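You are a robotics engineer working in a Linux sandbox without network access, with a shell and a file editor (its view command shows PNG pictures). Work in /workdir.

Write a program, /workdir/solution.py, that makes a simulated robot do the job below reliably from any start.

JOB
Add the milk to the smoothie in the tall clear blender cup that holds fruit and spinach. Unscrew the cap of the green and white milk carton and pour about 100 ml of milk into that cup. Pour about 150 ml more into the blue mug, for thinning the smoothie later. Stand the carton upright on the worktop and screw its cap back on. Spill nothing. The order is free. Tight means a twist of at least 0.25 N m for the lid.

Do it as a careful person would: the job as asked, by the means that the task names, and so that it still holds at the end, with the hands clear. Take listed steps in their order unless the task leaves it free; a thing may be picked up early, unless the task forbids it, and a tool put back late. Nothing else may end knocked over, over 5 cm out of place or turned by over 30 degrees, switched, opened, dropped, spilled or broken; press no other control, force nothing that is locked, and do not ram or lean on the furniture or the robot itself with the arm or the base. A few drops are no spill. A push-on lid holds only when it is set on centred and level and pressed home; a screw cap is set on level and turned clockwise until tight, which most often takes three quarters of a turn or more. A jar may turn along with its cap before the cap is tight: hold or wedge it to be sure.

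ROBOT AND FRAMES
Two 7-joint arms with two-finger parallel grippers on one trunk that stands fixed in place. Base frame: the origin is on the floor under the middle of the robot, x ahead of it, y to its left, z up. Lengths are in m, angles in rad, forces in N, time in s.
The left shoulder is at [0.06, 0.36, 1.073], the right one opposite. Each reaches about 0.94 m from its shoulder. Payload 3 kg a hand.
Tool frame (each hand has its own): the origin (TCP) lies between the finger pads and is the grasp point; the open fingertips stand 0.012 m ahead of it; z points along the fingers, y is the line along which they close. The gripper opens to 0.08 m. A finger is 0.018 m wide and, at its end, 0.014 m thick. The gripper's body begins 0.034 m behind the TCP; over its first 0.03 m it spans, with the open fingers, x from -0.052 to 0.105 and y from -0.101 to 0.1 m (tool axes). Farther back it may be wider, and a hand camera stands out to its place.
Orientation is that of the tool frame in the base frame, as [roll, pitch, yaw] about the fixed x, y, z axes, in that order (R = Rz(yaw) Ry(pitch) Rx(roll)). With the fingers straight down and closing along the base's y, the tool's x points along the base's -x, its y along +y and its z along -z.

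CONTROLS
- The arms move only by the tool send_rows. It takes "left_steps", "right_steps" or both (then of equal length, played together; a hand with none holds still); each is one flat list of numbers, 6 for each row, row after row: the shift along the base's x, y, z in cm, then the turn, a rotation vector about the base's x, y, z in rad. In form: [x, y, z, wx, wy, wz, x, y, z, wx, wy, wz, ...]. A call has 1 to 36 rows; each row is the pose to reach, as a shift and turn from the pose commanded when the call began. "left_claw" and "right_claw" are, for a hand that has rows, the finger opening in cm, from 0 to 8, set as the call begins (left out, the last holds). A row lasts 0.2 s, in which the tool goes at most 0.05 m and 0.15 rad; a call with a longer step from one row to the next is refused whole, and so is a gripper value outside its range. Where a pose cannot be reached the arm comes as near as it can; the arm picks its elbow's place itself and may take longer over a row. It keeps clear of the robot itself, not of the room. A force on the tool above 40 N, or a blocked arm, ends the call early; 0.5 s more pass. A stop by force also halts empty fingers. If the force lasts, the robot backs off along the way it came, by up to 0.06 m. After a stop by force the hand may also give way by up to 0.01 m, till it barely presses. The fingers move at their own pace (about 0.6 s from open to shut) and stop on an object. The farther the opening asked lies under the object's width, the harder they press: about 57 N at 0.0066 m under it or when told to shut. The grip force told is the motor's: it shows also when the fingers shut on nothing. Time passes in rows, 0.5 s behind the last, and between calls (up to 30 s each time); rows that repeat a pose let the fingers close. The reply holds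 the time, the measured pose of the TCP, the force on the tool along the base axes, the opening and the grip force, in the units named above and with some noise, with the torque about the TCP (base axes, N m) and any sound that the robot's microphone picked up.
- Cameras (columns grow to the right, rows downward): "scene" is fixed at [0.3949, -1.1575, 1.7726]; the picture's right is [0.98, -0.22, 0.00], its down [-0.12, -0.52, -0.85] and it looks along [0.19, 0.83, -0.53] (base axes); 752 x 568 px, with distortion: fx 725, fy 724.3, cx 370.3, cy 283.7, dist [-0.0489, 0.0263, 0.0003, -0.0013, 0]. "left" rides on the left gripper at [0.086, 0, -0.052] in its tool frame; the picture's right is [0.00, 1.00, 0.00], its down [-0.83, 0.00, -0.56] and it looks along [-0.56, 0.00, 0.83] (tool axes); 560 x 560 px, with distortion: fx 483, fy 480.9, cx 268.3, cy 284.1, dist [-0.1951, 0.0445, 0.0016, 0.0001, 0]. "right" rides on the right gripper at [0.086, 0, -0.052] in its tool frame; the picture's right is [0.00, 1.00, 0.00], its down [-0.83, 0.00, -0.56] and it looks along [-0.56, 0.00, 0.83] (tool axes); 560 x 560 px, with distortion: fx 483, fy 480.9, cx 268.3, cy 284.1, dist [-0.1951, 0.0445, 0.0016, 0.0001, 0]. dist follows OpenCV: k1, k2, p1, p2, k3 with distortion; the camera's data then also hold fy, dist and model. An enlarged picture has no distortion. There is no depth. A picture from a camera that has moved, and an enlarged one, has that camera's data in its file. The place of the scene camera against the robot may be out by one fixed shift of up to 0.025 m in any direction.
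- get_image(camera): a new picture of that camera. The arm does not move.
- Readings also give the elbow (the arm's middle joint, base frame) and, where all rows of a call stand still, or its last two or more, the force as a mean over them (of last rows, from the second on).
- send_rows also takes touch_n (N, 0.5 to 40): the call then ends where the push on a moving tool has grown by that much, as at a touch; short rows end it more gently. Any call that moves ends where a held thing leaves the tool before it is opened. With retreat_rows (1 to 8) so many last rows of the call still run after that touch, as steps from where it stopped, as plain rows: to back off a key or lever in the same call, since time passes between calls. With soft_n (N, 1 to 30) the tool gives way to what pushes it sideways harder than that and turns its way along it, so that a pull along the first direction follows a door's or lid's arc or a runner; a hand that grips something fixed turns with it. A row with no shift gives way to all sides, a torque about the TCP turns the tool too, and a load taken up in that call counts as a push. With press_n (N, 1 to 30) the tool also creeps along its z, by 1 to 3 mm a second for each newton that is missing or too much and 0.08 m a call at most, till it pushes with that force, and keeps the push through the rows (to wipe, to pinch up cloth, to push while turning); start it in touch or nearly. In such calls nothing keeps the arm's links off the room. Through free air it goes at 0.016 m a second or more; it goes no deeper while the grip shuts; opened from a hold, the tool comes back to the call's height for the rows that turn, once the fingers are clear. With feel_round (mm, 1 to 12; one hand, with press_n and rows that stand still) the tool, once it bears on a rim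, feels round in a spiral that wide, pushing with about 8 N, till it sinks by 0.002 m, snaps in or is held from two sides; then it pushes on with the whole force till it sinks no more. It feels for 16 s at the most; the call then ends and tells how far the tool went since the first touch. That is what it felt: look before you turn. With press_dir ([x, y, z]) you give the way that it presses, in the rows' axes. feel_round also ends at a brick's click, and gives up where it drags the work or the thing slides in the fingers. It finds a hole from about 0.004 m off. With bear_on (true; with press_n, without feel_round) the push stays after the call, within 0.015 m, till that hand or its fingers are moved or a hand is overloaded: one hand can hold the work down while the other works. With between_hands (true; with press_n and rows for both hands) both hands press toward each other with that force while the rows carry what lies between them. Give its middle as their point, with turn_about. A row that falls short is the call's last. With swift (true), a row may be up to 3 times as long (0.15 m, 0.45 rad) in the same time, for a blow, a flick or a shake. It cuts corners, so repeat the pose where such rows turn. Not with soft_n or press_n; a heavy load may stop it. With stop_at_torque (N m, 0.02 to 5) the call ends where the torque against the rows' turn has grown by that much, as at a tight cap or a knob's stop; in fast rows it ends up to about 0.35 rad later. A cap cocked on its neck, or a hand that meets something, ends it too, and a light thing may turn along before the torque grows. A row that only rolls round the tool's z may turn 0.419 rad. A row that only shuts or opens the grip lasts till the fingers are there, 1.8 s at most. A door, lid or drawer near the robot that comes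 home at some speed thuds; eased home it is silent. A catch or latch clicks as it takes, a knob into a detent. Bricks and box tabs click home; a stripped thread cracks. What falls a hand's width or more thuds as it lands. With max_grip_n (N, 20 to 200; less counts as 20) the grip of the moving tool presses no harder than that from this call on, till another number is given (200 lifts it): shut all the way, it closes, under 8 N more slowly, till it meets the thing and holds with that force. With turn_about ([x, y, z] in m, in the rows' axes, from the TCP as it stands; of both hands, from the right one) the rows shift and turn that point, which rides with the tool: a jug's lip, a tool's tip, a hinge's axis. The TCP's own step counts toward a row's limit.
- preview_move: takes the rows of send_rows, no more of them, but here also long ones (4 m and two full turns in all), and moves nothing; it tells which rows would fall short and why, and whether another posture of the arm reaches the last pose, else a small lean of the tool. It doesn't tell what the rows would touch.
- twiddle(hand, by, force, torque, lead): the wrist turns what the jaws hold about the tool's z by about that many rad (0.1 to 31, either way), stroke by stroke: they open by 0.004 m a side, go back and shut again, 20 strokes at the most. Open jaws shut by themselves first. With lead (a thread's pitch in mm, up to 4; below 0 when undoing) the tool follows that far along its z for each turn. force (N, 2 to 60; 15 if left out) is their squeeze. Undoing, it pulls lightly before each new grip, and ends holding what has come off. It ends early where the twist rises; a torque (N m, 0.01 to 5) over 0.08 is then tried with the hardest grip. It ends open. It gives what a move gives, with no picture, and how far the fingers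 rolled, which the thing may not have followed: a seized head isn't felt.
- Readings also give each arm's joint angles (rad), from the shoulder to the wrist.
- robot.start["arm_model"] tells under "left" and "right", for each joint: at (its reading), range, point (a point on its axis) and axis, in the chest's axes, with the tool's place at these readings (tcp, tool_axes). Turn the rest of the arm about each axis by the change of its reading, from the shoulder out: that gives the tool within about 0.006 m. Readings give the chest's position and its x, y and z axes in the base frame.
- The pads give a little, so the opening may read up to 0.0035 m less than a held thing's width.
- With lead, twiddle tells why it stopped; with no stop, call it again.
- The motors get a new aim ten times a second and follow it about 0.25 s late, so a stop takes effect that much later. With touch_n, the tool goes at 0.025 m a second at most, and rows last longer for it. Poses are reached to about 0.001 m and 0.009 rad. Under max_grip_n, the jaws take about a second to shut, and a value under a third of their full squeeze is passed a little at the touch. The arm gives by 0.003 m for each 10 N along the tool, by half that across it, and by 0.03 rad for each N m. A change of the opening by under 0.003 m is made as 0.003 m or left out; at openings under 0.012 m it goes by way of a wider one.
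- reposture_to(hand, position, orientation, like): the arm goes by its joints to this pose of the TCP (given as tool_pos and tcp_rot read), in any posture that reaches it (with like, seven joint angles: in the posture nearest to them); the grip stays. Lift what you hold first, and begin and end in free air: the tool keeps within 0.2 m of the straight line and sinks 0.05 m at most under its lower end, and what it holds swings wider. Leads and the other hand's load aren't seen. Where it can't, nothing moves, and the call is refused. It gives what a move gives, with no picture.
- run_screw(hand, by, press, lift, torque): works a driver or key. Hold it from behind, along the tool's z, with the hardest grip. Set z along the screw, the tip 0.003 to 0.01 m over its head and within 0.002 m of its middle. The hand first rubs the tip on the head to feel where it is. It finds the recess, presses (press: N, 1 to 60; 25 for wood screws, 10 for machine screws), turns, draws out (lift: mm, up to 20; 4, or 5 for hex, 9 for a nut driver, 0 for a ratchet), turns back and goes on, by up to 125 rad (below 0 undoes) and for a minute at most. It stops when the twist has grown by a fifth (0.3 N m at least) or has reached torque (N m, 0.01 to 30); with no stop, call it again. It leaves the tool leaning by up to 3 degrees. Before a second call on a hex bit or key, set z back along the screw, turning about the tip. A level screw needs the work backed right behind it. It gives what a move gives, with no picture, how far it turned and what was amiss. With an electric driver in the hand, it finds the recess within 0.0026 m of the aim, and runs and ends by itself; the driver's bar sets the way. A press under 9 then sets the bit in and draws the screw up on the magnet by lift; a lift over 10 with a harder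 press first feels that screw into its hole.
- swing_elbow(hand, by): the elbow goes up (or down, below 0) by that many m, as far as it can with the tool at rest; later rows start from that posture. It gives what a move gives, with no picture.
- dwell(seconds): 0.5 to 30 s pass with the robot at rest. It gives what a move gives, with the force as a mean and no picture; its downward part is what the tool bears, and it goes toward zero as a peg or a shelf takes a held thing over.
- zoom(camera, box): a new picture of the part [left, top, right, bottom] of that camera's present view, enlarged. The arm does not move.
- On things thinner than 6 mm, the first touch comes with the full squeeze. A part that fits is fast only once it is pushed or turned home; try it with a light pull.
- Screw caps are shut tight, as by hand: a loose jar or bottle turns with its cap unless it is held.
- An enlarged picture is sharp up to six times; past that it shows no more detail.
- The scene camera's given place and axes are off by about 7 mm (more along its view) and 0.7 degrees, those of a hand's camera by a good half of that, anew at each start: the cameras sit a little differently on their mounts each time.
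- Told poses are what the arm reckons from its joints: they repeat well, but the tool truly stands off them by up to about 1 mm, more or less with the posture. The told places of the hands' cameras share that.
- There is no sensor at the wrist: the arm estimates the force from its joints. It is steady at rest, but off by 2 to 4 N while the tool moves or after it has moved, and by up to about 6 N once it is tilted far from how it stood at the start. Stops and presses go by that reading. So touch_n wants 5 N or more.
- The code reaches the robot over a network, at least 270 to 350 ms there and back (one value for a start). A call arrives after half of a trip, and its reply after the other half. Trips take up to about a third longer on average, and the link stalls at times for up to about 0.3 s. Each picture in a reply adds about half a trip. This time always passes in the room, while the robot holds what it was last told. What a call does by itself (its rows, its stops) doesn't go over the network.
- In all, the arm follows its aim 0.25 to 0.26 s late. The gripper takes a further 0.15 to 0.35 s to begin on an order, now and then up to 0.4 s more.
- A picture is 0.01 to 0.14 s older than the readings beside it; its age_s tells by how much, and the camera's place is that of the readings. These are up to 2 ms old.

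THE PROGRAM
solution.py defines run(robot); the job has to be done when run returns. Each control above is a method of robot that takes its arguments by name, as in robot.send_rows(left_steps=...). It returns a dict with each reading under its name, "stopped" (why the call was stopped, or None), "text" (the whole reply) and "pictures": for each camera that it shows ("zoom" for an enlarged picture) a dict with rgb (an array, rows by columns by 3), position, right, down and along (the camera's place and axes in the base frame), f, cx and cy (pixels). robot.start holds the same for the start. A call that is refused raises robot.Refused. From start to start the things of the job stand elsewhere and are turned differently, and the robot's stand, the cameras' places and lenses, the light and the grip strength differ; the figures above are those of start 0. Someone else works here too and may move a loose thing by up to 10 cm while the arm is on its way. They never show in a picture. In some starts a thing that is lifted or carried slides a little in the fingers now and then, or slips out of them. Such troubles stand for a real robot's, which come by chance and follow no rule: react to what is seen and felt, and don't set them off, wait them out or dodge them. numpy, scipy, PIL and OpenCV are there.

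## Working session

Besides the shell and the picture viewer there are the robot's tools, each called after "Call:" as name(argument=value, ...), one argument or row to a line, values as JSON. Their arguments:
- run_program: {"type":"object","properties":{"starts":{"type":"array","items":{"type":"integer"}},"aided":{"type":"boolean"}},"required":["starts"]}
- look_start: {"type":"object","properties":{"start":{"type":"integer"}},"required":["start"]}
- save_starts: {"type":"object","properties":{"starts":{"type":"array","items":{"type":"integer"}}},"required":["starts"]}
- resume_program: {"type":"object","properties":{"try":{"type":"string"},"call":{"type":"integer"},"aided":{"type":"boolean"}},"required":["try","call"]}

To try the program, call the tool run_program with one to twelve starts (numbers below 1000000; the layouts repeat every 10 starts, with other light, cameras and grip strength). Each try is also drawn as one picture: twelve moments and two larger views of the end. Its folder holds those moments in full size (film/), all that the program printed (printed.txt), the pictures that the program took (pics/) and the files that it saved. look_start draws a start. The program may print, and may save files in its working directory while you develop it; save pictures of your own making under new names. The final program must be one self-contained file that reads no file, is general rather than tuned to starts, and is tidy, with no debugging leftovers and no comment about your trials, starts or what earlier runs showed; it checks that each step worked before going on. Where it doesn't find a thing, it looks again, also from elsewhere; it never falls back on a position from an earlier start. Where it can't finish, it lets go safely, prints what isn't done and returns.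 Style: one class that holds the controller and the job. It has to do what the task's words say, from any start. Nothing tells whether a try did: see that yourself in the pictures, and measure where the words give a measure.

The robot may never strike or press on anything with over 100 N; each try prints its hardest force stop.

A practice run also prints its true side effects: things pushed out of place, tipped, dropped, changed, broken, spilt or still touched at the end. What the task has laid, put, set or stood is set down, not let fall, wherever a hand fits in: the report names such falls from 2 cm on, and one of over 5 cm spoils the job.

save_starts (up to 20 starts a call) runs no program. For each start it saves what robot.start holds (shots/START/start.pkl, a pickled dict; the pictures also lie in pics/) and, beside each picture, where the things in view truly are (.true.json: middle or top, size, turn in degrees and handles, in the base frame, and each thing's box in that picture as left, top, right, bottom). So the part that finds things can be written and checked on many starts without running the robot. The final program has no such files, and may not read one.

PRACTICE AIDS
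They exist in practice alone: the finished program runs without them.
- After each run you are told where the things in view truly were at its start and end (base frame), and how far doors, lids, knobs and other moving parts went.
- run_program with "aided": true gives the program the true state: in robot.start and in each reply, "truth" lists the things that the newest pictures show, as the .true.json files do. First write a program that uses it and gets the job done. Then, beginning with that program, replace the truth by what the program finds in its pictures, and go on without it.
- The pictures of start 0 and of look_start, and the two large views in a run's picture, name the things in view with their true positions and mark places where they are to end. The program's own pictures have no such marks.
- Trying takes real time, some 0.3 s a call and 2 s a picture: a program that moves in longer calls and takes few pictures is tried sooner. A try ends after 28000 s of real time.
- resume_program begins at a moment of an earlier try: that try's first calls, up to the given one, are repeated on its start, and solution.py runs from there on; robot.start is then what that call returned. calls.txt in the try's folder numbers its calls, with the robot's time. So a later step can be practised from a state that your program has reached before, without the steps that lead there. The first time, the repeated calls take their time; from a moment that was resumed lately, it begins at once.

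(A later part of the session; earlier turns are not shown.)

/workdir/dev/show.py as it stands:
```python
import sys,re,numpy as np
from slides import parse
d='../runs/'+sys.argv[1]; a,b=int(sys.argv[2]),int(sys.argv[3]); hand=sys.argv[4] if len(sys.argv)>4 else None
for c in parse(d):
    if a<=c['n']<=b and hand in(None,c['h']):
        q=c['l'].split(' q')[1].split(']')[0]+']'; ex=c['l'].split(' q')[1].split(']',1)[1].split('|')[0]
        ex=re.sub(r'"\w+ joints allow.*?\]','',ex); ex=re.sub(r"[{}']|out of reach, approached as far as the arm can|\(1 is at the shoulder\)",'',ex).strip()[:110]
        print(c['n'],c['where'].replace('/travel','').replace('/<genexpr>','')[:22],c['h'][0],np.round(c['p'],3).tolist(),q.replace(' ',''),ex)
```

View /tmp/a.png

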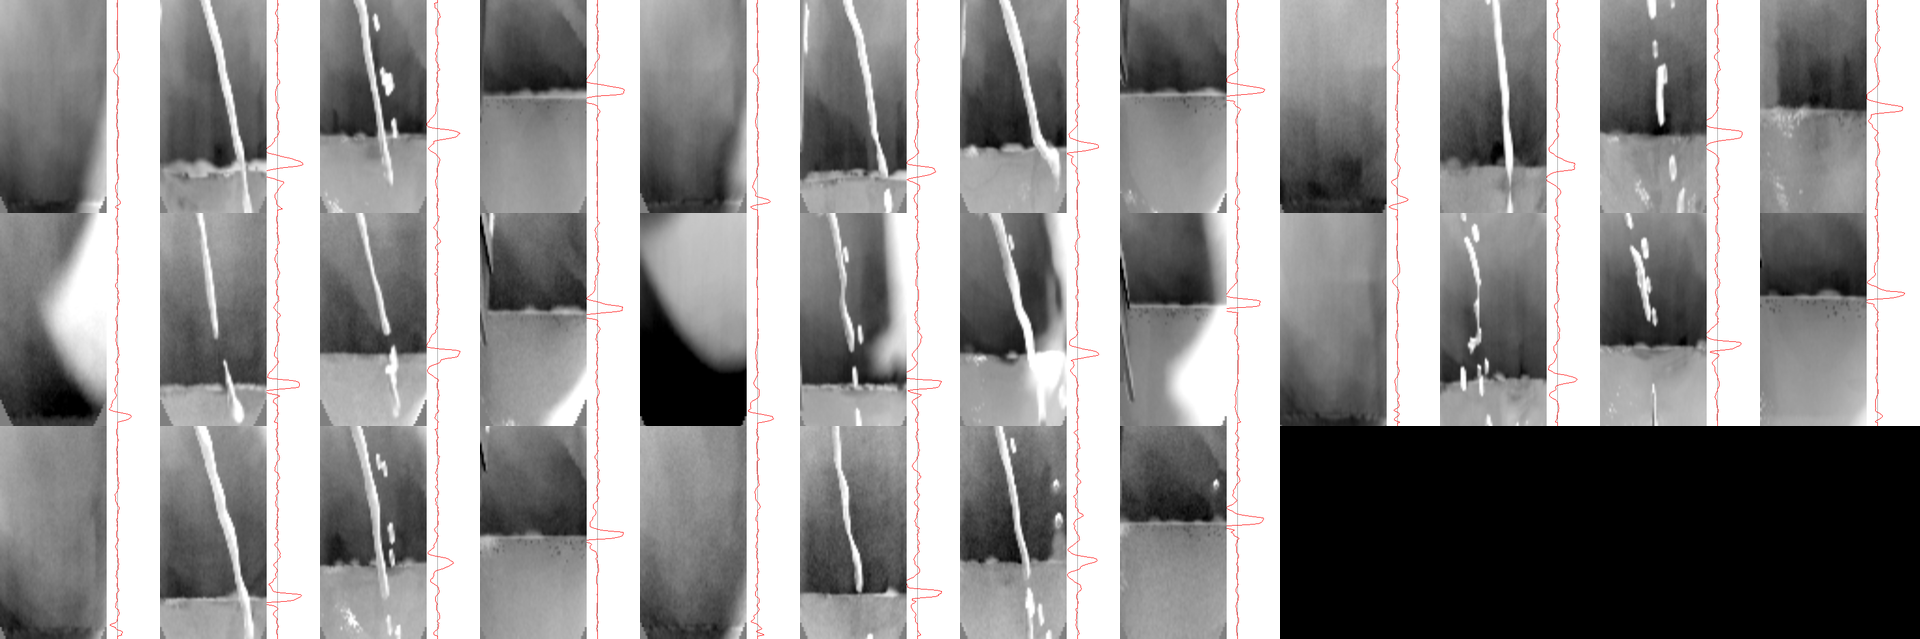

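```bash
cd /workdir/dev; python3 show.py 008_start46 36 82 | cut -c1-200; grep '##' ../runs/008_start46/log.txt | tail -12 | cut -c1-150; tail -12 ../runs/008_start45/log.txt | grep -v '^ ' | cut -c1-520; python3 slides.py 008 | grep -v ' tw ' | grep -v 'weigh' | cut -c1-150
```

```text
36 weigh/carry l [0.813, 0.542, 1.048] [-0.12,0.53,-0.15,1.52,0.14,0.67,-0.13] 
37 weigh/carry/set_claw l [0.813, 0.542, 1.047] [-0.12,0.54,-0.14,1.51,0.15,0.69,-0.14] 
38 weigh/carry l [0.871, 0.135, 1.05] [0.25,0.81,0.03,1.05,-0.01,0.87,-0.04] 
39 weigh/carry l [0.87, 0.136, 1.038] [0.24,0.81,0.04,1.08,-0.0,0.83,-0.05] stopped: "stopped in row 10 (left hand): the force on the tool changed by as much as was asked; the commanded 
40 weigh/carry/set_claw l [0.871, 0.135, 1.038] [0.24,0.81,0.04,1.07,-0.0,0.83,-0.05] 
41 weigh/carry l [0.848, 0.143, 1.093] [0.24,0.67,0.04,1.17,-0.0,0.88,-0.05] 
42 weigh/go_to_lookout l [0.39, 0.251, 1.43] [0.24,-0.49,0.06,1.62,0.0,1.9,0.28] 
43 search/go_to_lookout l [0.391, 0.25, 1.43] [0.23,-0.48,0.06,1.62,0.01,1.91,0.3] 
45 take_carton/go_to_look l [0.389, 0.25, 1.43] [0.24,-0.48,0.07,1.62,-0.0,1.92,0.29] 
46 search/go_to_lookout r [0.39, -0.271, 1.43] [0.1,-0.5,0.1,1.63,0.03,1.92,0.21] 
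48 carry_by_top/sight_car r [0.526, -0.233, 1.22] [0.35,-0.25,-0.07,1.96,-0.02,1.43,-1.12] 
50 carry_by_top/sight_car r [0.522, -0.234, 1.22] [0.18,-0.26,0.08,1.97,0.02,1.43,0.44] 
52 carry_by_top/sight_car r [0.526, -0.236, 1.168] [0.18,-0.25,0.08,2.09,0.02,1.3,0.43] 
54 take_carton/go_to_look l [0.389, 0.25, 1.43] [0.24,-0.48,0.07,1.62,-0.0,1.92,0.29] 
55 search/go_to_lookout r [0.39, -0.27, 1.43] [0.2,-0.5,0.05,1.63,-0.0,1.92,0.25] 
57 carry_by_top/sight_car r [0.526, -0.232, 1.22] [0.44,-0.24,-0.15,1.95,-0.03,1.44,-1.1] 
59 carry_by_top/sight_car r [0.521, -0.234, 1.22] [0.26,-0.26,0.0,1.97,0.0,1.43,0.45] 
61 carry_by_top/sight_car r [0.525, -0.236, 1.168] [0.26,-0.25,0.0,2.1,0.0,1.3,0.44] 
63 take_carton/go_to_look l [0.39, 0.25, 1.43] [0.23,-0.48,0.06,1.62,0.0,1.91,0.3] 
64 search/go_to_lookout r [0.39, -0.27, 1.43] [0.32,-0.5,-0.02,1.63,-0.04,1.91,0.29] 
66 carry_by_top/sight_car r [0.525, -0.231, 1.22] [0.56,-0.26,-0.25,1.96,-0.06,1.43,-1.08] 
68 carry_by_top/sight_car r [0.522, -0.234, 1.22] [0.42,-0.26,-0.13,1.97,-0.04,1.43,0.49] 
70 carry_by_top/sight_car r [0.525, -0.235, 1.167] [0.42,-0.25,-0.14,2.09,-0.03,1.3,0.48] 
72 take_carton/go_to_look l [0.39, 0.25, 1.43] [0.24,-0.48,0.06,1.61,0.0,1.91,0.29] 
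73 search/go_to_lookout r [0.39, -0.27, 1.43] [0.46,-0.5,-0.1,1.63,-0.09,1.92,0.33] 
75 carry_by_top/sight_car r [0.526, -0.233, 1.22] [0.69,-0.26,-0.36,1.95,-0.09,1.44,-1.04] 
77 carry_by_top/sight_car r [0.522, -0.234, 1.22] [0.52,-0.27,-0.22,1.98,-0.06,1.43,0.5] 
79 carry_by_top/sight_car r [0.525, -0.236, 1.168] [0.51,-0.26,-0.23,2.09,-0.06,1.3,0.49] 
81 weigh/move_watcher l [0.455, -0.033, 1.297] [0.35,-0.09,0.45,1.63,-0.08,1.44,0.7] left hand : row 12 (row 12: the arm would meet the other arm; short by 0.02 m and 0.017 rad),
82 weigh/move_watcher l [0.455, -0.033, 1.297] [0.35,-0.09,0.45,1.62,-0.08,1.44,0.7] left hand : row 1 (row 1: the arm would meet the other arm; short by 0.019 m and 0.0 rad),
   ## scan['left', ['mug', 'cup']] -> [] {'mug': [0.594, 0.2742], 'cup': [0.858, 0.0941]} yaw None handle 25 edge 0.4860000000000001 spot None None mo
   ## scan['left', ['mug', 'cup']] -> [] {'mug': [0.594, 0.2733], 'cup': [0.858, 0.0993]} yaw None handle 25 edge 0.4860000000000001 spot None None mo
   ## scan['right', ['carton']] -> [] {'mug': [0.594, 0.2733], 'cup': [0.858, 0.0993], 'carton': [0.526, -0.2331]} yaw 80.0 handle 25 edge 0.486000000
   ## sight_carton['right'] -> False {'mug': [0.594, 0.2733], 'cup': [0.858, 0.0993], 'carton': [0.5259, -0.2355]} yaw 79.4 handle 25 edge 0.486000000
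   ## scan['right', ['carton']] -> [] {'mug': [0.594, 0.2733], 'cup': [0.858, 0.0993], 'carton': [0.526, -0.232]} yaw 80.0 handle 25 edge 0.4860000000
   ## sight_carton['right'] -> False {'mug': [0.594, 0.2733], 'cup': [0.858, 0.0993], 'carton': [0.5258, -0.2353]} yaw 79.4 handle 25 edge 0.486000000
   ## scan['right', ['carton']] -> [] {'mug': [0.594, 0.2733], 'cup': [0.858, 0.0993], 'carton': [0.526, -0.2315]} yaw 80.0 handle 25 edge 0.486000000
   ## sight_carton['right'] -> False {'mug': [0.594, 0.2733], 'cup': [0.858, 0.0993], 'carton': [0.526, -0.2353]} yaw 79.4 handle 25 edge 0.4860000000
   ## scan['right', ['carton']] -> [] {'mug': [0.594, 0.2733], 'cup': [0.858, 0.0993], 'carton': [0.526, -0.233]} yaw 80.0 handle 25 edge 0.4860000000
   ## sight_carton['right'] -> False {'mug': [0.594, 0.2733], 'cup': [0.858, 0.0993], 'carton': [0.5256, -0.2356]} yaw 79.4 handle 25 edge 0.486000000
RuntimeError: the left hand was stopped on its way: stopped in row 10 (left hand): the held thing left the tool; the commanded pose is now the measured one

_start40 
_start41 
   17 t30 take_carton right lid slid [  0.  -1. -87.] tilt 0.0 w0.0259
_start42 
_start43 
   17 t28 take_carton right milk slid [-0. -0.  3.] tilt 0.0 w0.0659
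_start44 
_start45 
   17 t28 take_carton right milk slid [ 2.  1. 18.] tilt 0.0 w0.0647
   77 t158 hover left lid slid [-39. -96. 333.] tilt 167.0 w0.0
_start46 
_start47 
   115 t228 hover left lid slid [ 2. -1. -0.] tilt 0.0 w0.0258
_start48 
_start49 
```

```bash
cd /workdir && wc -l dev/job.py && sed -n 1,420p dev/job.py
```

```text
1082 dev/job.py
"""Pours milk from a screw-capped carton into a blender cup and a mug, then closes the carton again.

The right hand stands the carton where both hands reach it, holds it from the side and pours.
The left hand works the cap, and its camera watches the milk rise.
"""
import warnings

import cv2
import numpy as np
from scipy.ndimage import gaussian_filter1d
from scipy.optimize import least_squares
from scipy.spatial import cKDTree
from scipy.spatial.transform import Rotation, Slerp

UP = np.array([0.0, 0.0, 1.0])
QUARTER = np.pi / 2

# The things of the job (m).
TABLE = 0.9
CARTON_HALF, CARTON_TOP = 0.0345, TABLE + 0.218
COLLAR_R, COLLAR_Z = 0.0167, TABLE + 0.22
NECK_R, NECK_TOP = 0.0105, TABLE + 0.233
CAP_R, CAP_HALF, CAP_FOOT = 0.0135, 0.0055, TABLE + 0.2233
MUG_R, MUG_GLAZE_R, MUG_INNER_R, MUG_FLOOR, MUG_RIM = 0.039, 0.0374, 0.035, TABLE + 0.006, TABLE + 0.095
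CUP_R, CUP_RIM_R, CUP_RIM = 0.0475, 0.039, TABLE + 0.138
RIM = {"cup": CUP_RIM, "mug": MUG_RIM}
CUP_WALL = (0.003, 0.006, 0.012, 0.022, 0.04, 0.11), (0.024, 0.028, 0.0315, 0.034, 0.036, 0.038)  # heights, radii

# The milk (ml).
AMOUNTS = {"cup": 100, "mug": 150}
CUP_SCALE = (0.003, 0.012, 0.02, 0.04, 0.06, 0.08, 0.1), (0, 11, 25, 68, 114, 165, 220)  # levels, milk among the fruit
POUR_RATE = 13  # a second

# The robot (m): heights of the TCP in each grip, and the arm's build.
TOP_GRIP, SIDE_GRIP, CAP_GRIP = CARTON_TOP - 0.011, TABLE + 0.125, NECK_TOP + 0.0055
CARRY_HEIGHT = 0.022
WRIST_BACK, WRIST_OUT, REACH = 0.207, 0.088, 0.695
HAND_BOXES = (((-0.034, 0.034), (-0.103, 0.103), (-0.1, -0.034)),
              ((-0.052, 0.108), (-0.03, 0.03), (-0.1, -0.034)),
              ((-0.01, 0.01), (-0.055, 0.055), (-0.034, 0.012)),
              ((-0.065, 0.065), (-0.065, 0.065), (-0.29, -0.1)))
LOOKOUTS = {"left": ((0.25, 0.0), (0.12, -0.5), (0.35, 0.45)), "right": ((-0.27, 0.0), (-0.15, 0.5), (-0.36, -0.45))}
ROW_TIME, ARM_LAG, TICK = 0.2, 0.25, 0.05  # s


# ---------------------------------------------------------------------------------------------- geometry

def unit(angle):
    """Level unit vector(s) at a heading."""
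    return np.stack([np.cos(angle), np.sin(angle), np.zeros_like(angle, dtype=float)], -1)


def at(xy, z):
    return np.array([xy[0], xy[1], z], float)


def turn(vector):
    return Rotation.from_rotvec(vector).as_matrix()


def turn_between(first, second):
    return Rotation.from_matrix(second @ first.T).as_rotvec()


def gap(first, second):
    """Level distance between two places."""
    return float(np.hypot(first[0] - second[0], first[1] - second[1]))


def nearest_face(yaw, heading):
    """The one of a square's four directions that lies nearest to a heading."""
    return heading + (yaw - heading + QUARTER / 2) % QUARTER - QUARTER / 2


def pointing_down(yaw):
    """Tool axes with the fingers down and the camera looking toward `yaw`."""
    return turn(UP * yaw) @ np.diag([-1.0, 1.0, -1.0])


def pointing_level(yaw, roll=0.0):
    """Tool axes with the fingers toward `yaw` and the camera below; a roll tips what is held to the right."""
    return np.c_[-UP, unit(yaw + QUARTER), unit(yaw)] @ turn(UP * roll)


def shifted(pose, shift):
    return pose[0] + shift, pose[1]


def backed(pose, distance):
    return shifted(pose, -distance * pose[1][:, 2])


def placed(pose, points):
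    return pose[0] + points @ pose[1].T


def lattice(boxes, step=0.014):
    """Points that fill boxes, each given by its three ranges."""
    grids = [np.meshgrid(*(np.linspace(a, b, int((b - a) / step) + 2) for a, b in box)) for box in boxes]
    return np.concatenate([np.stack(grid, -1).reshape(-1, 3) for grid in grids])


def plane(centre, half, step, z):
    """A square grid of points on a level plane, indexed [x, y]."""
    u = np.arange(-round(half / step), round(half / step) + 1) * step
    x, y = np.meshgrid(centre[0] + u, centre[1] + u, indexing="ij")
    return np.stack([x, y, np.full_like(x, z)], -1)


def lift_needed(points, obstacles, margin=0.01):
    """How far points must rise to clear the worktop and upright cylinders (xy, radius, top)."""
    floor = np.full(len(points), TABLE)
    for xy, radius, top in obstacles:
        over = np.linalg.norm(points[:, :2] - xy, axis=1) < radius + margin
        floor[over] = np.maximum(floor[over], top)
    return max(0.0, float(np.max(floor + margin - points[:, 2])))


def raised_clear(poses, points, obstacles, slope=0.8):
    """The path of a body, raised by gentle ramps where it would touch something."""
    places = np.array([p for p, _ in poses])
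    bodies = [placed(pose, points) for pose in poses]
    needed = places[:, 2] + [max(lift_needed(body, obstacles), TABLE + 0.016 - body[:, 2].min()) for body in bodies]
    steps = [gap(a[0], b[0]) + 0.1 * np.linalg.norm(turn_between(a[1], b[1])) for a, b in zip(poses, poses[1:])]
    way = np.r_[0, np.cumsum(steps)]
    heights = np.max(needed - slope * abs(way[:, None] - way), axis=1)
    return [(at(p, z), axes) for (p, axes), z in zip(poses, heights)]


def between(poses, marks, where):
    """Poses at the places `where` along a path whose own poses stand at the rising `marks`."""
    where = np.clip(where, marks[0], marks[-1])
    places = np.stack([np.interp(where, marks, [p[k] for p, _ in poses]) for k in range(3)], -1)
    return list(zip(places, Slerp(marks, Rotation.from_matrix([axes for _, axes in poses]))(where).as_matrix()))


# -------------------------------------------------------------------------------------------------- milk

def kept_volume(tilt):
    """The most milk (ml) that stays under the lip of the carton at a tilt."""
    width, height = 2 * CARTON_HALF - 0.001, CARTON_TOP - TABLE - 0.002
    below_lip = NECK_TOP - TABLE - (np.arange(40) + 0.5) / 40 * height
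    depths = width / 2 - 0.009 + below_lip / np.tan(np.asarray(tilt))[..., None]
    return 1e6 * width * height * np.clip(depths, 0, width).mean(-1)


def outflow(excess):
    """The usual flow (ml/s) over the lip when the carton holds so much more than it can keep."""
    return 16 * (np.maximum(excess, 0) / 84) ** 1.7


def drained(milk, gains, tilts):
    """What is left of the milk after a course of tilts, one for each TICK; `gains` scale the usual flow."""
    for kept in kept_volume(tilts):
        milk = milk - TICK * gains * outflow(milk - kept)
    return milk


def tilt_course(start, pause, rows):
    """The tilt at each TICK of a call: it rests for `pause` (s), follows the rows, and rests till the reply."""
    times = pause + ROW_TIME * np.arange(len(rows) + 1)
    return np.interp(np.arange(TICK / 2, times[-1] + 0.5 - ARM_LAG, TICK), times, np.r_[start, rows])


# ------------------------------------------------------------------------------------------------ vision

def project(pic, points):
    """Pixels of base-frame points; points out of view land far outside the picture."""
    d = np.asarray(points, float) - pic["position"]
    depth = d @ pic["along"]
    safe = np.maximum(depth, 1e-4)
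    x, y = d @ pic["right"] / safe, d @ pic["down"] / safe
    r2 = np.minimum(x * x + y * y, 4.0)
    k1, k2, p1, p2, k3 = pic.get("dist", np.zeros(5))
    gain = 1 + k1 * r2 + k2 * r2 ** 2 + k3 * r2 ** 3
    u = x * gain + 2 * p1 * x * y + p2 * (r2 + 2 * x * x)
    v = y * gain + p1 * (r2 + 2 * y * y) + 2 * p2 * x * y
    uv = np.stack([pic["f"] * u + pic["cx"], pic.get("fy", pic["f"]) * v + pic["cy"]], -1)
    return np.where(((depth > 1e-3) & (r2 < 1.2))[..., None], uv, -1e3)


def sample(pic, layer, points, outside=np.nan):
    """Values of an image layer where the points show."""
    uv = project(pic, points).astype(np.float32)
    flat = uv.reshape(-1, 2)
    padded = np.resize(flat, (-(-len(flat) // 1024), 1024, 2))
    values = cv2.remap(layer, padded[..., 0], padded[..., 1], cv2.INTER_LINEAR, borderMode=cv2.BORDER_REPLICATE)
    values = values.ravel()[:len(flat)].reshape(uv.shape[:-1])
    seen = (uv >= 0).all(-1) & (uv[..., 0] <= layer.shape[1] - 1) & (uv[..., 1] <= layer.shape[0] - 1)
    return np.where(seen, values, outside).astype(np.float32)


def camera_axes(pic):
    return np.c_[pic["right"], pic["down"], pic["along"]]


def remounted(pic, error):
    """The picture with its camera shifted and turned on its mount by `error` (six numbers, tool axes)."""
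    axes = turn(pic["tool"] @ error[3:]) @ camera_axes(pic)
    return dict(pic, position=pic["position"] + pic["tool"] @ error[:3], **dict(zip(("right", "down", "along"), axes.T)))


def channels(pic, blur=0.7):
    return cv2.split(cv2.GaussianBlur(pic["rgb"].astype(np.float32), (0, 0), blur))


def ramp(value, low, high):
    return np.clip((value - low) / (high - low), 0, 1).astype(np.float32)


def peak(profiles, offsets):
    """Sub-sample place and height of each row's maximum."""
    profiles = np.nan_to_num(profiles, nan=-9.0)
    rows = np.arange(len(profiles))
    i = np.argmax(profiles[:, 1:-1], 1) + 1
    a, b, c = profiles[rows, i - 1], profiles[rows, i], profiles[rows, i + 1]
    shift = np.clip(0.5 * (a - c) / np.minimum(a - 2 * b + c, -1e-9), -1, 1)
    return offsets[i] + shift * (offsets[1] - offsets[0]), b


def facing_wall(pic, centres, radius, heights, spread):
    """Points on the side of upright cylinders that faces the camera, indexed [centre, height, angle]."""
    toward = pic["position"] - centres
    heading = np.arctan2(toward[..., 1], toward[..., 0])
    spokes = unit(heading[..., None] + np.asarray(spread))[..., None, :, :]
    levels = np.asarray(heights)[:, None, None] * UP
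    return centres[..., None, None, :] * [1, 1, 0] + spokes * np.reshape(radius, (-1, 1, 1)) + levels


def fit_circle(response, guess, z, radius, search, floor):
    """The level circle of known size with the strongest `response(centre, spokes, radii)`.

    Returns its middle and the points on it where the response passes `floor`, or None."""
    spokes = unit(np.radians(np.arange(0, 360, 4.0)))
    shifts = plane(guess, search, 0.0007, z).reshape(-1, 1, 3)
    votes = np.clip(np.nan_to_num(response(shifts, spokes, radius)), 0, 3 * floor).sum(1)
    middle = shifts[np.argmax(votes), 0]
    for span in (0.002, 0.0015):
        offsets = np.linspace(-span - 0.0004, span + 0.0004, 33)
        where, strength = peak(response(middle, spokes[:, None], (radius + offsets)[:, None]), offsets)
        good = (strength > floor) & (abs(where) < span)
        if good.sum() < 20:
            return None
        points = middle + spokes[good] * (radius + where[good])[:, None]
        fit = least_squares(
            lambda v: np.r_[np.linalg.norm(points[:, :2] - v[:2], axis=1) - radius - v[2], v[2]],
            np.r_[middle[:2], 0], loss="cauchy", f_scale=0.0003, x_scale=0.001, gtol=1e-14)
        middle = at(fit.x, z)
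    return middle[:2], points[abs(fit.fun[:-1]) < 0.0006]


def find_edge(pic):
    """The x of the worktop's front edge: the farthest long step from dark to light, or None."""
    xs = np.arange(0.38, 0.7, 0.002)
    x, y = np.meshgrid(xs, pic["position"][1] + np.linspace(-0.2, 0.2, 41))
    light = sample(pic, np.log(sum(channels(pic)) + 30), np.stack([x, y, np.full_like(x, TABLE)], -1))
    steps = np.median(np.nan_to_num(light[:, 4:] - light[:, :-4]), axis=0)
    return xs[2:-2][steps > 0.5 * steps.max()][-1] if steps.max() > 0.06 else None


def greenness(pic):
    r, g, b = channels(pic)
    return (g - np.maximum(r, b)) / (g + 12)


def square_top(pic, centre, half, step=0.002):
    """The best place (score, xy, yaw) for a green square of the carton's size at the height of its top."""
    grid = plane(centre, half, step, CARTON_TOP)
    green = sample(pic, ramp(greenness(pic), 0.08, 0.3), grid, 0.0)
    local = plane((0, 0), 0.07, step, 0)
    yaws = np.radians(np.arange(0, 90, 5))
    scores = []
    for yaw in yaws:
        reach = np.maximum(abs(local @ unit(yaw)), abs(local @ unit(yaw + QUARTER)))
        inside = (reach < CARTON_HALF) & (np.linalg.norm(local, axis=-1) > 0.018)
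        around = (reach > CARTON_HALF + 0.002) & (reach < CARTON_HALF + 0.012)
        kernel = inside / inside.sum() - around / around.sum()
        scores.append(cv2.filter2D(green, -1, kernel.astype(np.float32), borderType=cv2.BORDER_CONSTANT))
    k, i, j = np.unravel_index(np.argmax(scores), np.shape(scores))
    return float(scores[k][i, j]), grid[i, j, :2], yaws[k]


def paleness(pic):
    """A layer that is high on white and on the worktop, and low on green."""
    r, g, _ = channels(pic)
    return np.log((r + 8) / (g + 8))


def find_collar(pic, guess):
    """The white collar round the carton's neck: its middle and points on its edge, or None."""
    pale = paleness(pic)

    def white_to_green(centre, spokes, radii):
        inner, within, without, outer = (sample(pic, pale, centre + spokes * (radii + extra))
                                         for extra in (-0.0013, -0.0005, 0.0005, 0.002))
        return (within - without) * (inner > outer + 0.2)

    return fit_circle(white_to_green, guess, COLLAR_Z, COLLAR_R, 0.012, 0.08)


def square_yaw(pic, xy, yaw):
    """Refines the carton's turn on the edges of its top that stand against the background."""
    pale = paleness(pic)
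    along, offsets = np.linspace(-0.028, 0.028, 29), np.linspace(-0.005, 0.005, 41)
    middle = at(xy, CARTON_TOP)
    toward = pic["position"] - middle
    for span in (0.1, 0.02):
        turns = np.linspace(-span, span, 21)
        score = np.zeros(len(turns))
        for n, extra in enumerate(turns):
            for k in range(4):
                out, side = unit(yaw + extra + k * QUARTER), unit(yaw + extra + (k + 1) * QUARTER)
                if toward @ out < CARTON_HALF + 0.01:
                    points = middle + side * along[:, None, None] + out * (CARTON_HALF + offsets)[:, None]
                    profile = np.nan_to_num(sample(pic, pale, points)).mean(0)
                    score[n] += np.sum(np.maximum(profile[2:] - profile[:-2], 0) ** 2)
        yaw += peak(score[None], turns)[0][0]
    return yaw


def find_carton(pic, guess, half=0.16):
    """The carton's top in a close picture: (xy, yaw, points on the collar's edge), or None."""
    score, xy, yaw = square_top(pic, guess, half)
    collar = find_collar(pic, xy) if score > 0.35 else None
    if collar is None or len(collar[1]) < 20:
        return None
    return collar[0], square_yaw(pic, collar[0], yaw), collar[1]


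def fit_mount(views):
    """The camera's error on its mount and the collar's middle that make several views agree, and their misfit.

    Each view is a picture and the points on the collar's edge that were found in it."""
    rays = [(points - pic["position"]) @ camera_axes(pic) for pic, points in views]

    def misfits(v):
        parts = [v[:3] / 0.003, v[3:6] / 0.004]
        for (pic, _), local in zip(views, rays):
            camera = remounted(pic, v[:6])
            d = local @ camera_axes(camera).T
            points = camera["position"] + d * (COLLAR_Z - camera["position"][2]) / d[:, 2:]
            parts.append((np.linalg.norm(points[:, :2] - v[6:], axis=1) - COLLAR_R) / 0.0008)
        return np.concatenate(parts)

    fit = least_squares(misfits, np.r_[np.zeros(6), views[-1][1].mean(0)[:2]], x_scale=0.001)
    return fit.x[:6], fit.x[6:], 0.0008 * np.sqrt(np.mean(fit.fun[6:] ** 2))


def cap_misfit(pic, guess):
    """How far the cap's lower edge shows from where it is on a closed carton; infinity if it is not found."""
    pale, collar = paleness(pic), find_collar(pic, guess)
    xy = guess if collar is None else collar[0]

    def green_to_white(centre, spokes, radii):
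        within, without = (sample(pic, pale, centre + spokes * (radii + extra)) for extra in (-0.0007, 0.0007))
        return without - within

    foot = fit_circle(green_to_white, xy, CAP_FOOT, CAP_R, 0.009, 0.1)
    return np.inf if foot is None else gap(foot[0], xy)


def fit_held_cap(pic, tool):
    """The middle of the held cap and its turn about the closing line (tool axes), from its outline; or None."""
    around = unit(np.radians(np.arange(0, 360, 3.0)))
    rings = (CAP_R, CAP_HALF), (CAP_R, 0.0013 - CAP_HALF), (CAP_R - 0.0015, -CAP_HALF)
    body = np.concatenate([around * radius + z * UP for radius, z in rings])
    green, guess = greenness(pic), np.array([0, 0, 0.008, 0])
    u, v = project(pic, placed(tool, guess[:3])).astype(int)
    level = np.percentile(green[v - 40:v + 40, u - 40:u + 40], 60)
    mask = cv2.morphologyEx(np.uint8(green > max(0.5 * level, 0.08)), cv2.MORPH_OPEN, np.ones((15, 15), np.uint8))
    _, labels, stats, _ = cv2.connectedComponentsWithStats(mask)
    if len(stats) < 2:
        return None
    normals = around[::3, :2].T
    pixels = cv2.convexHull(cv2.findNonZero(np.uint8(labels == 1 + np.argmax(stats[1:, cv2.CC_STAT_AREA]))))
    extent = (pixels[:, 0] @ normals).max(0)

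    def misfits(pose):
        points = placed(tool, placed((pose[:3], turn([0, pose[3], 0])), body))
        return ((project(pic, points) @ normals).max(0) - extent) / pic["f"]

    fit = least_squares(misfits, guess, loss="soft_l1", f_scale=0.002, x_scale=[0.001] * 3 + [0.05], gtol=1e-14)
    return fit.x if np.median(abs(fit.fun)) < 0.003 else None


def mug_blue(pic):
    r, g, b = channels(pic)
    return ramp((b - np.maximum(0.93 * r, 0.95 * g)) / (b + 12), 0.04, 0.2)


def mug_scores(pic, grid):
    """How well a blue wall under a pale opening fits at each place."""
    blue = mug_blue(pic)
    wall = facing_wall(pic, grid, MUG_R, np.linspace(TABLE + 0.02, MUG_RIM - 0.006, 4), np.linspace(-1.0, 1.0, 5))
    opening = (grid * [1, 1, 0] + MUG_RIM * UP)[:, None] + unit(np.linspace(0, 2 * np.pi, 12, endpoint=False)) * 0.033
    return sample(pic, blue, wall, 0).mean((-1, -2)) - 1.5 * sample(pic, blue, opening, 0.3).mean(-1)


def share(pic, layer, grid, radius, heights, spread):
    """The mean of a layer over the facing side of an upright cylinder at each place."""
    return sample(pic, layer, facing_wall(pic, grid, radius, np.add(TABLE, heights), spread), 0).mean((-1, -2))


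def cup_scores(pic, grid):
    """How well dark leaves over orange fruit, in a narrow column seen from above, fit at each place."""
    r, g, b = channels(pic)
    leaf = ramp((g - 0.5 * r - 0.5 * b) / (g + 12), 0.06, 0.2) * ramp((g - r) / (g + 12), -0.12, 0.0)
    fruit = ramp((r - b) / (r + 12), 0.4, 0.55)
    low = grid, 0.022, [0.012, 0.022], np.linspace(-1.2, 1.2, 5)
    leaves = share(pic, leaf, grid, 0.026, [0.068, 0.08, 0.092], np.linspace(-1.1, 1.1, 5))
    crown = share(pic, leaf, grid, 0.02, [0.1], np.linspace(0, 2 * np.pi, 8, endpoint=False))
    beside = share(pic, leaf, grid, 0.043, [0.06, 0.075, 0.09], [-1.6, 1.6])
    return np.maximum(0.5 * (leaves + crown - share(pic, leaf, *low)) - beside, 0) * (0.5 + share(pic, fruit, *low))


def cup_side_scores(pic, grid):
    """How well a column of leaves over fruit that ends at the cup's floor, seen from the side, fits at each place."""
    r, g, b = channels(pic)
    leaf = ramp((g - r) / (g + 12), -0.14, -0.02) * ramp((g - b) / (g + 12), 0.05, 0.15)
    fruit = ramp((r - b) / (r + 12), 0.4, 0.55)
```

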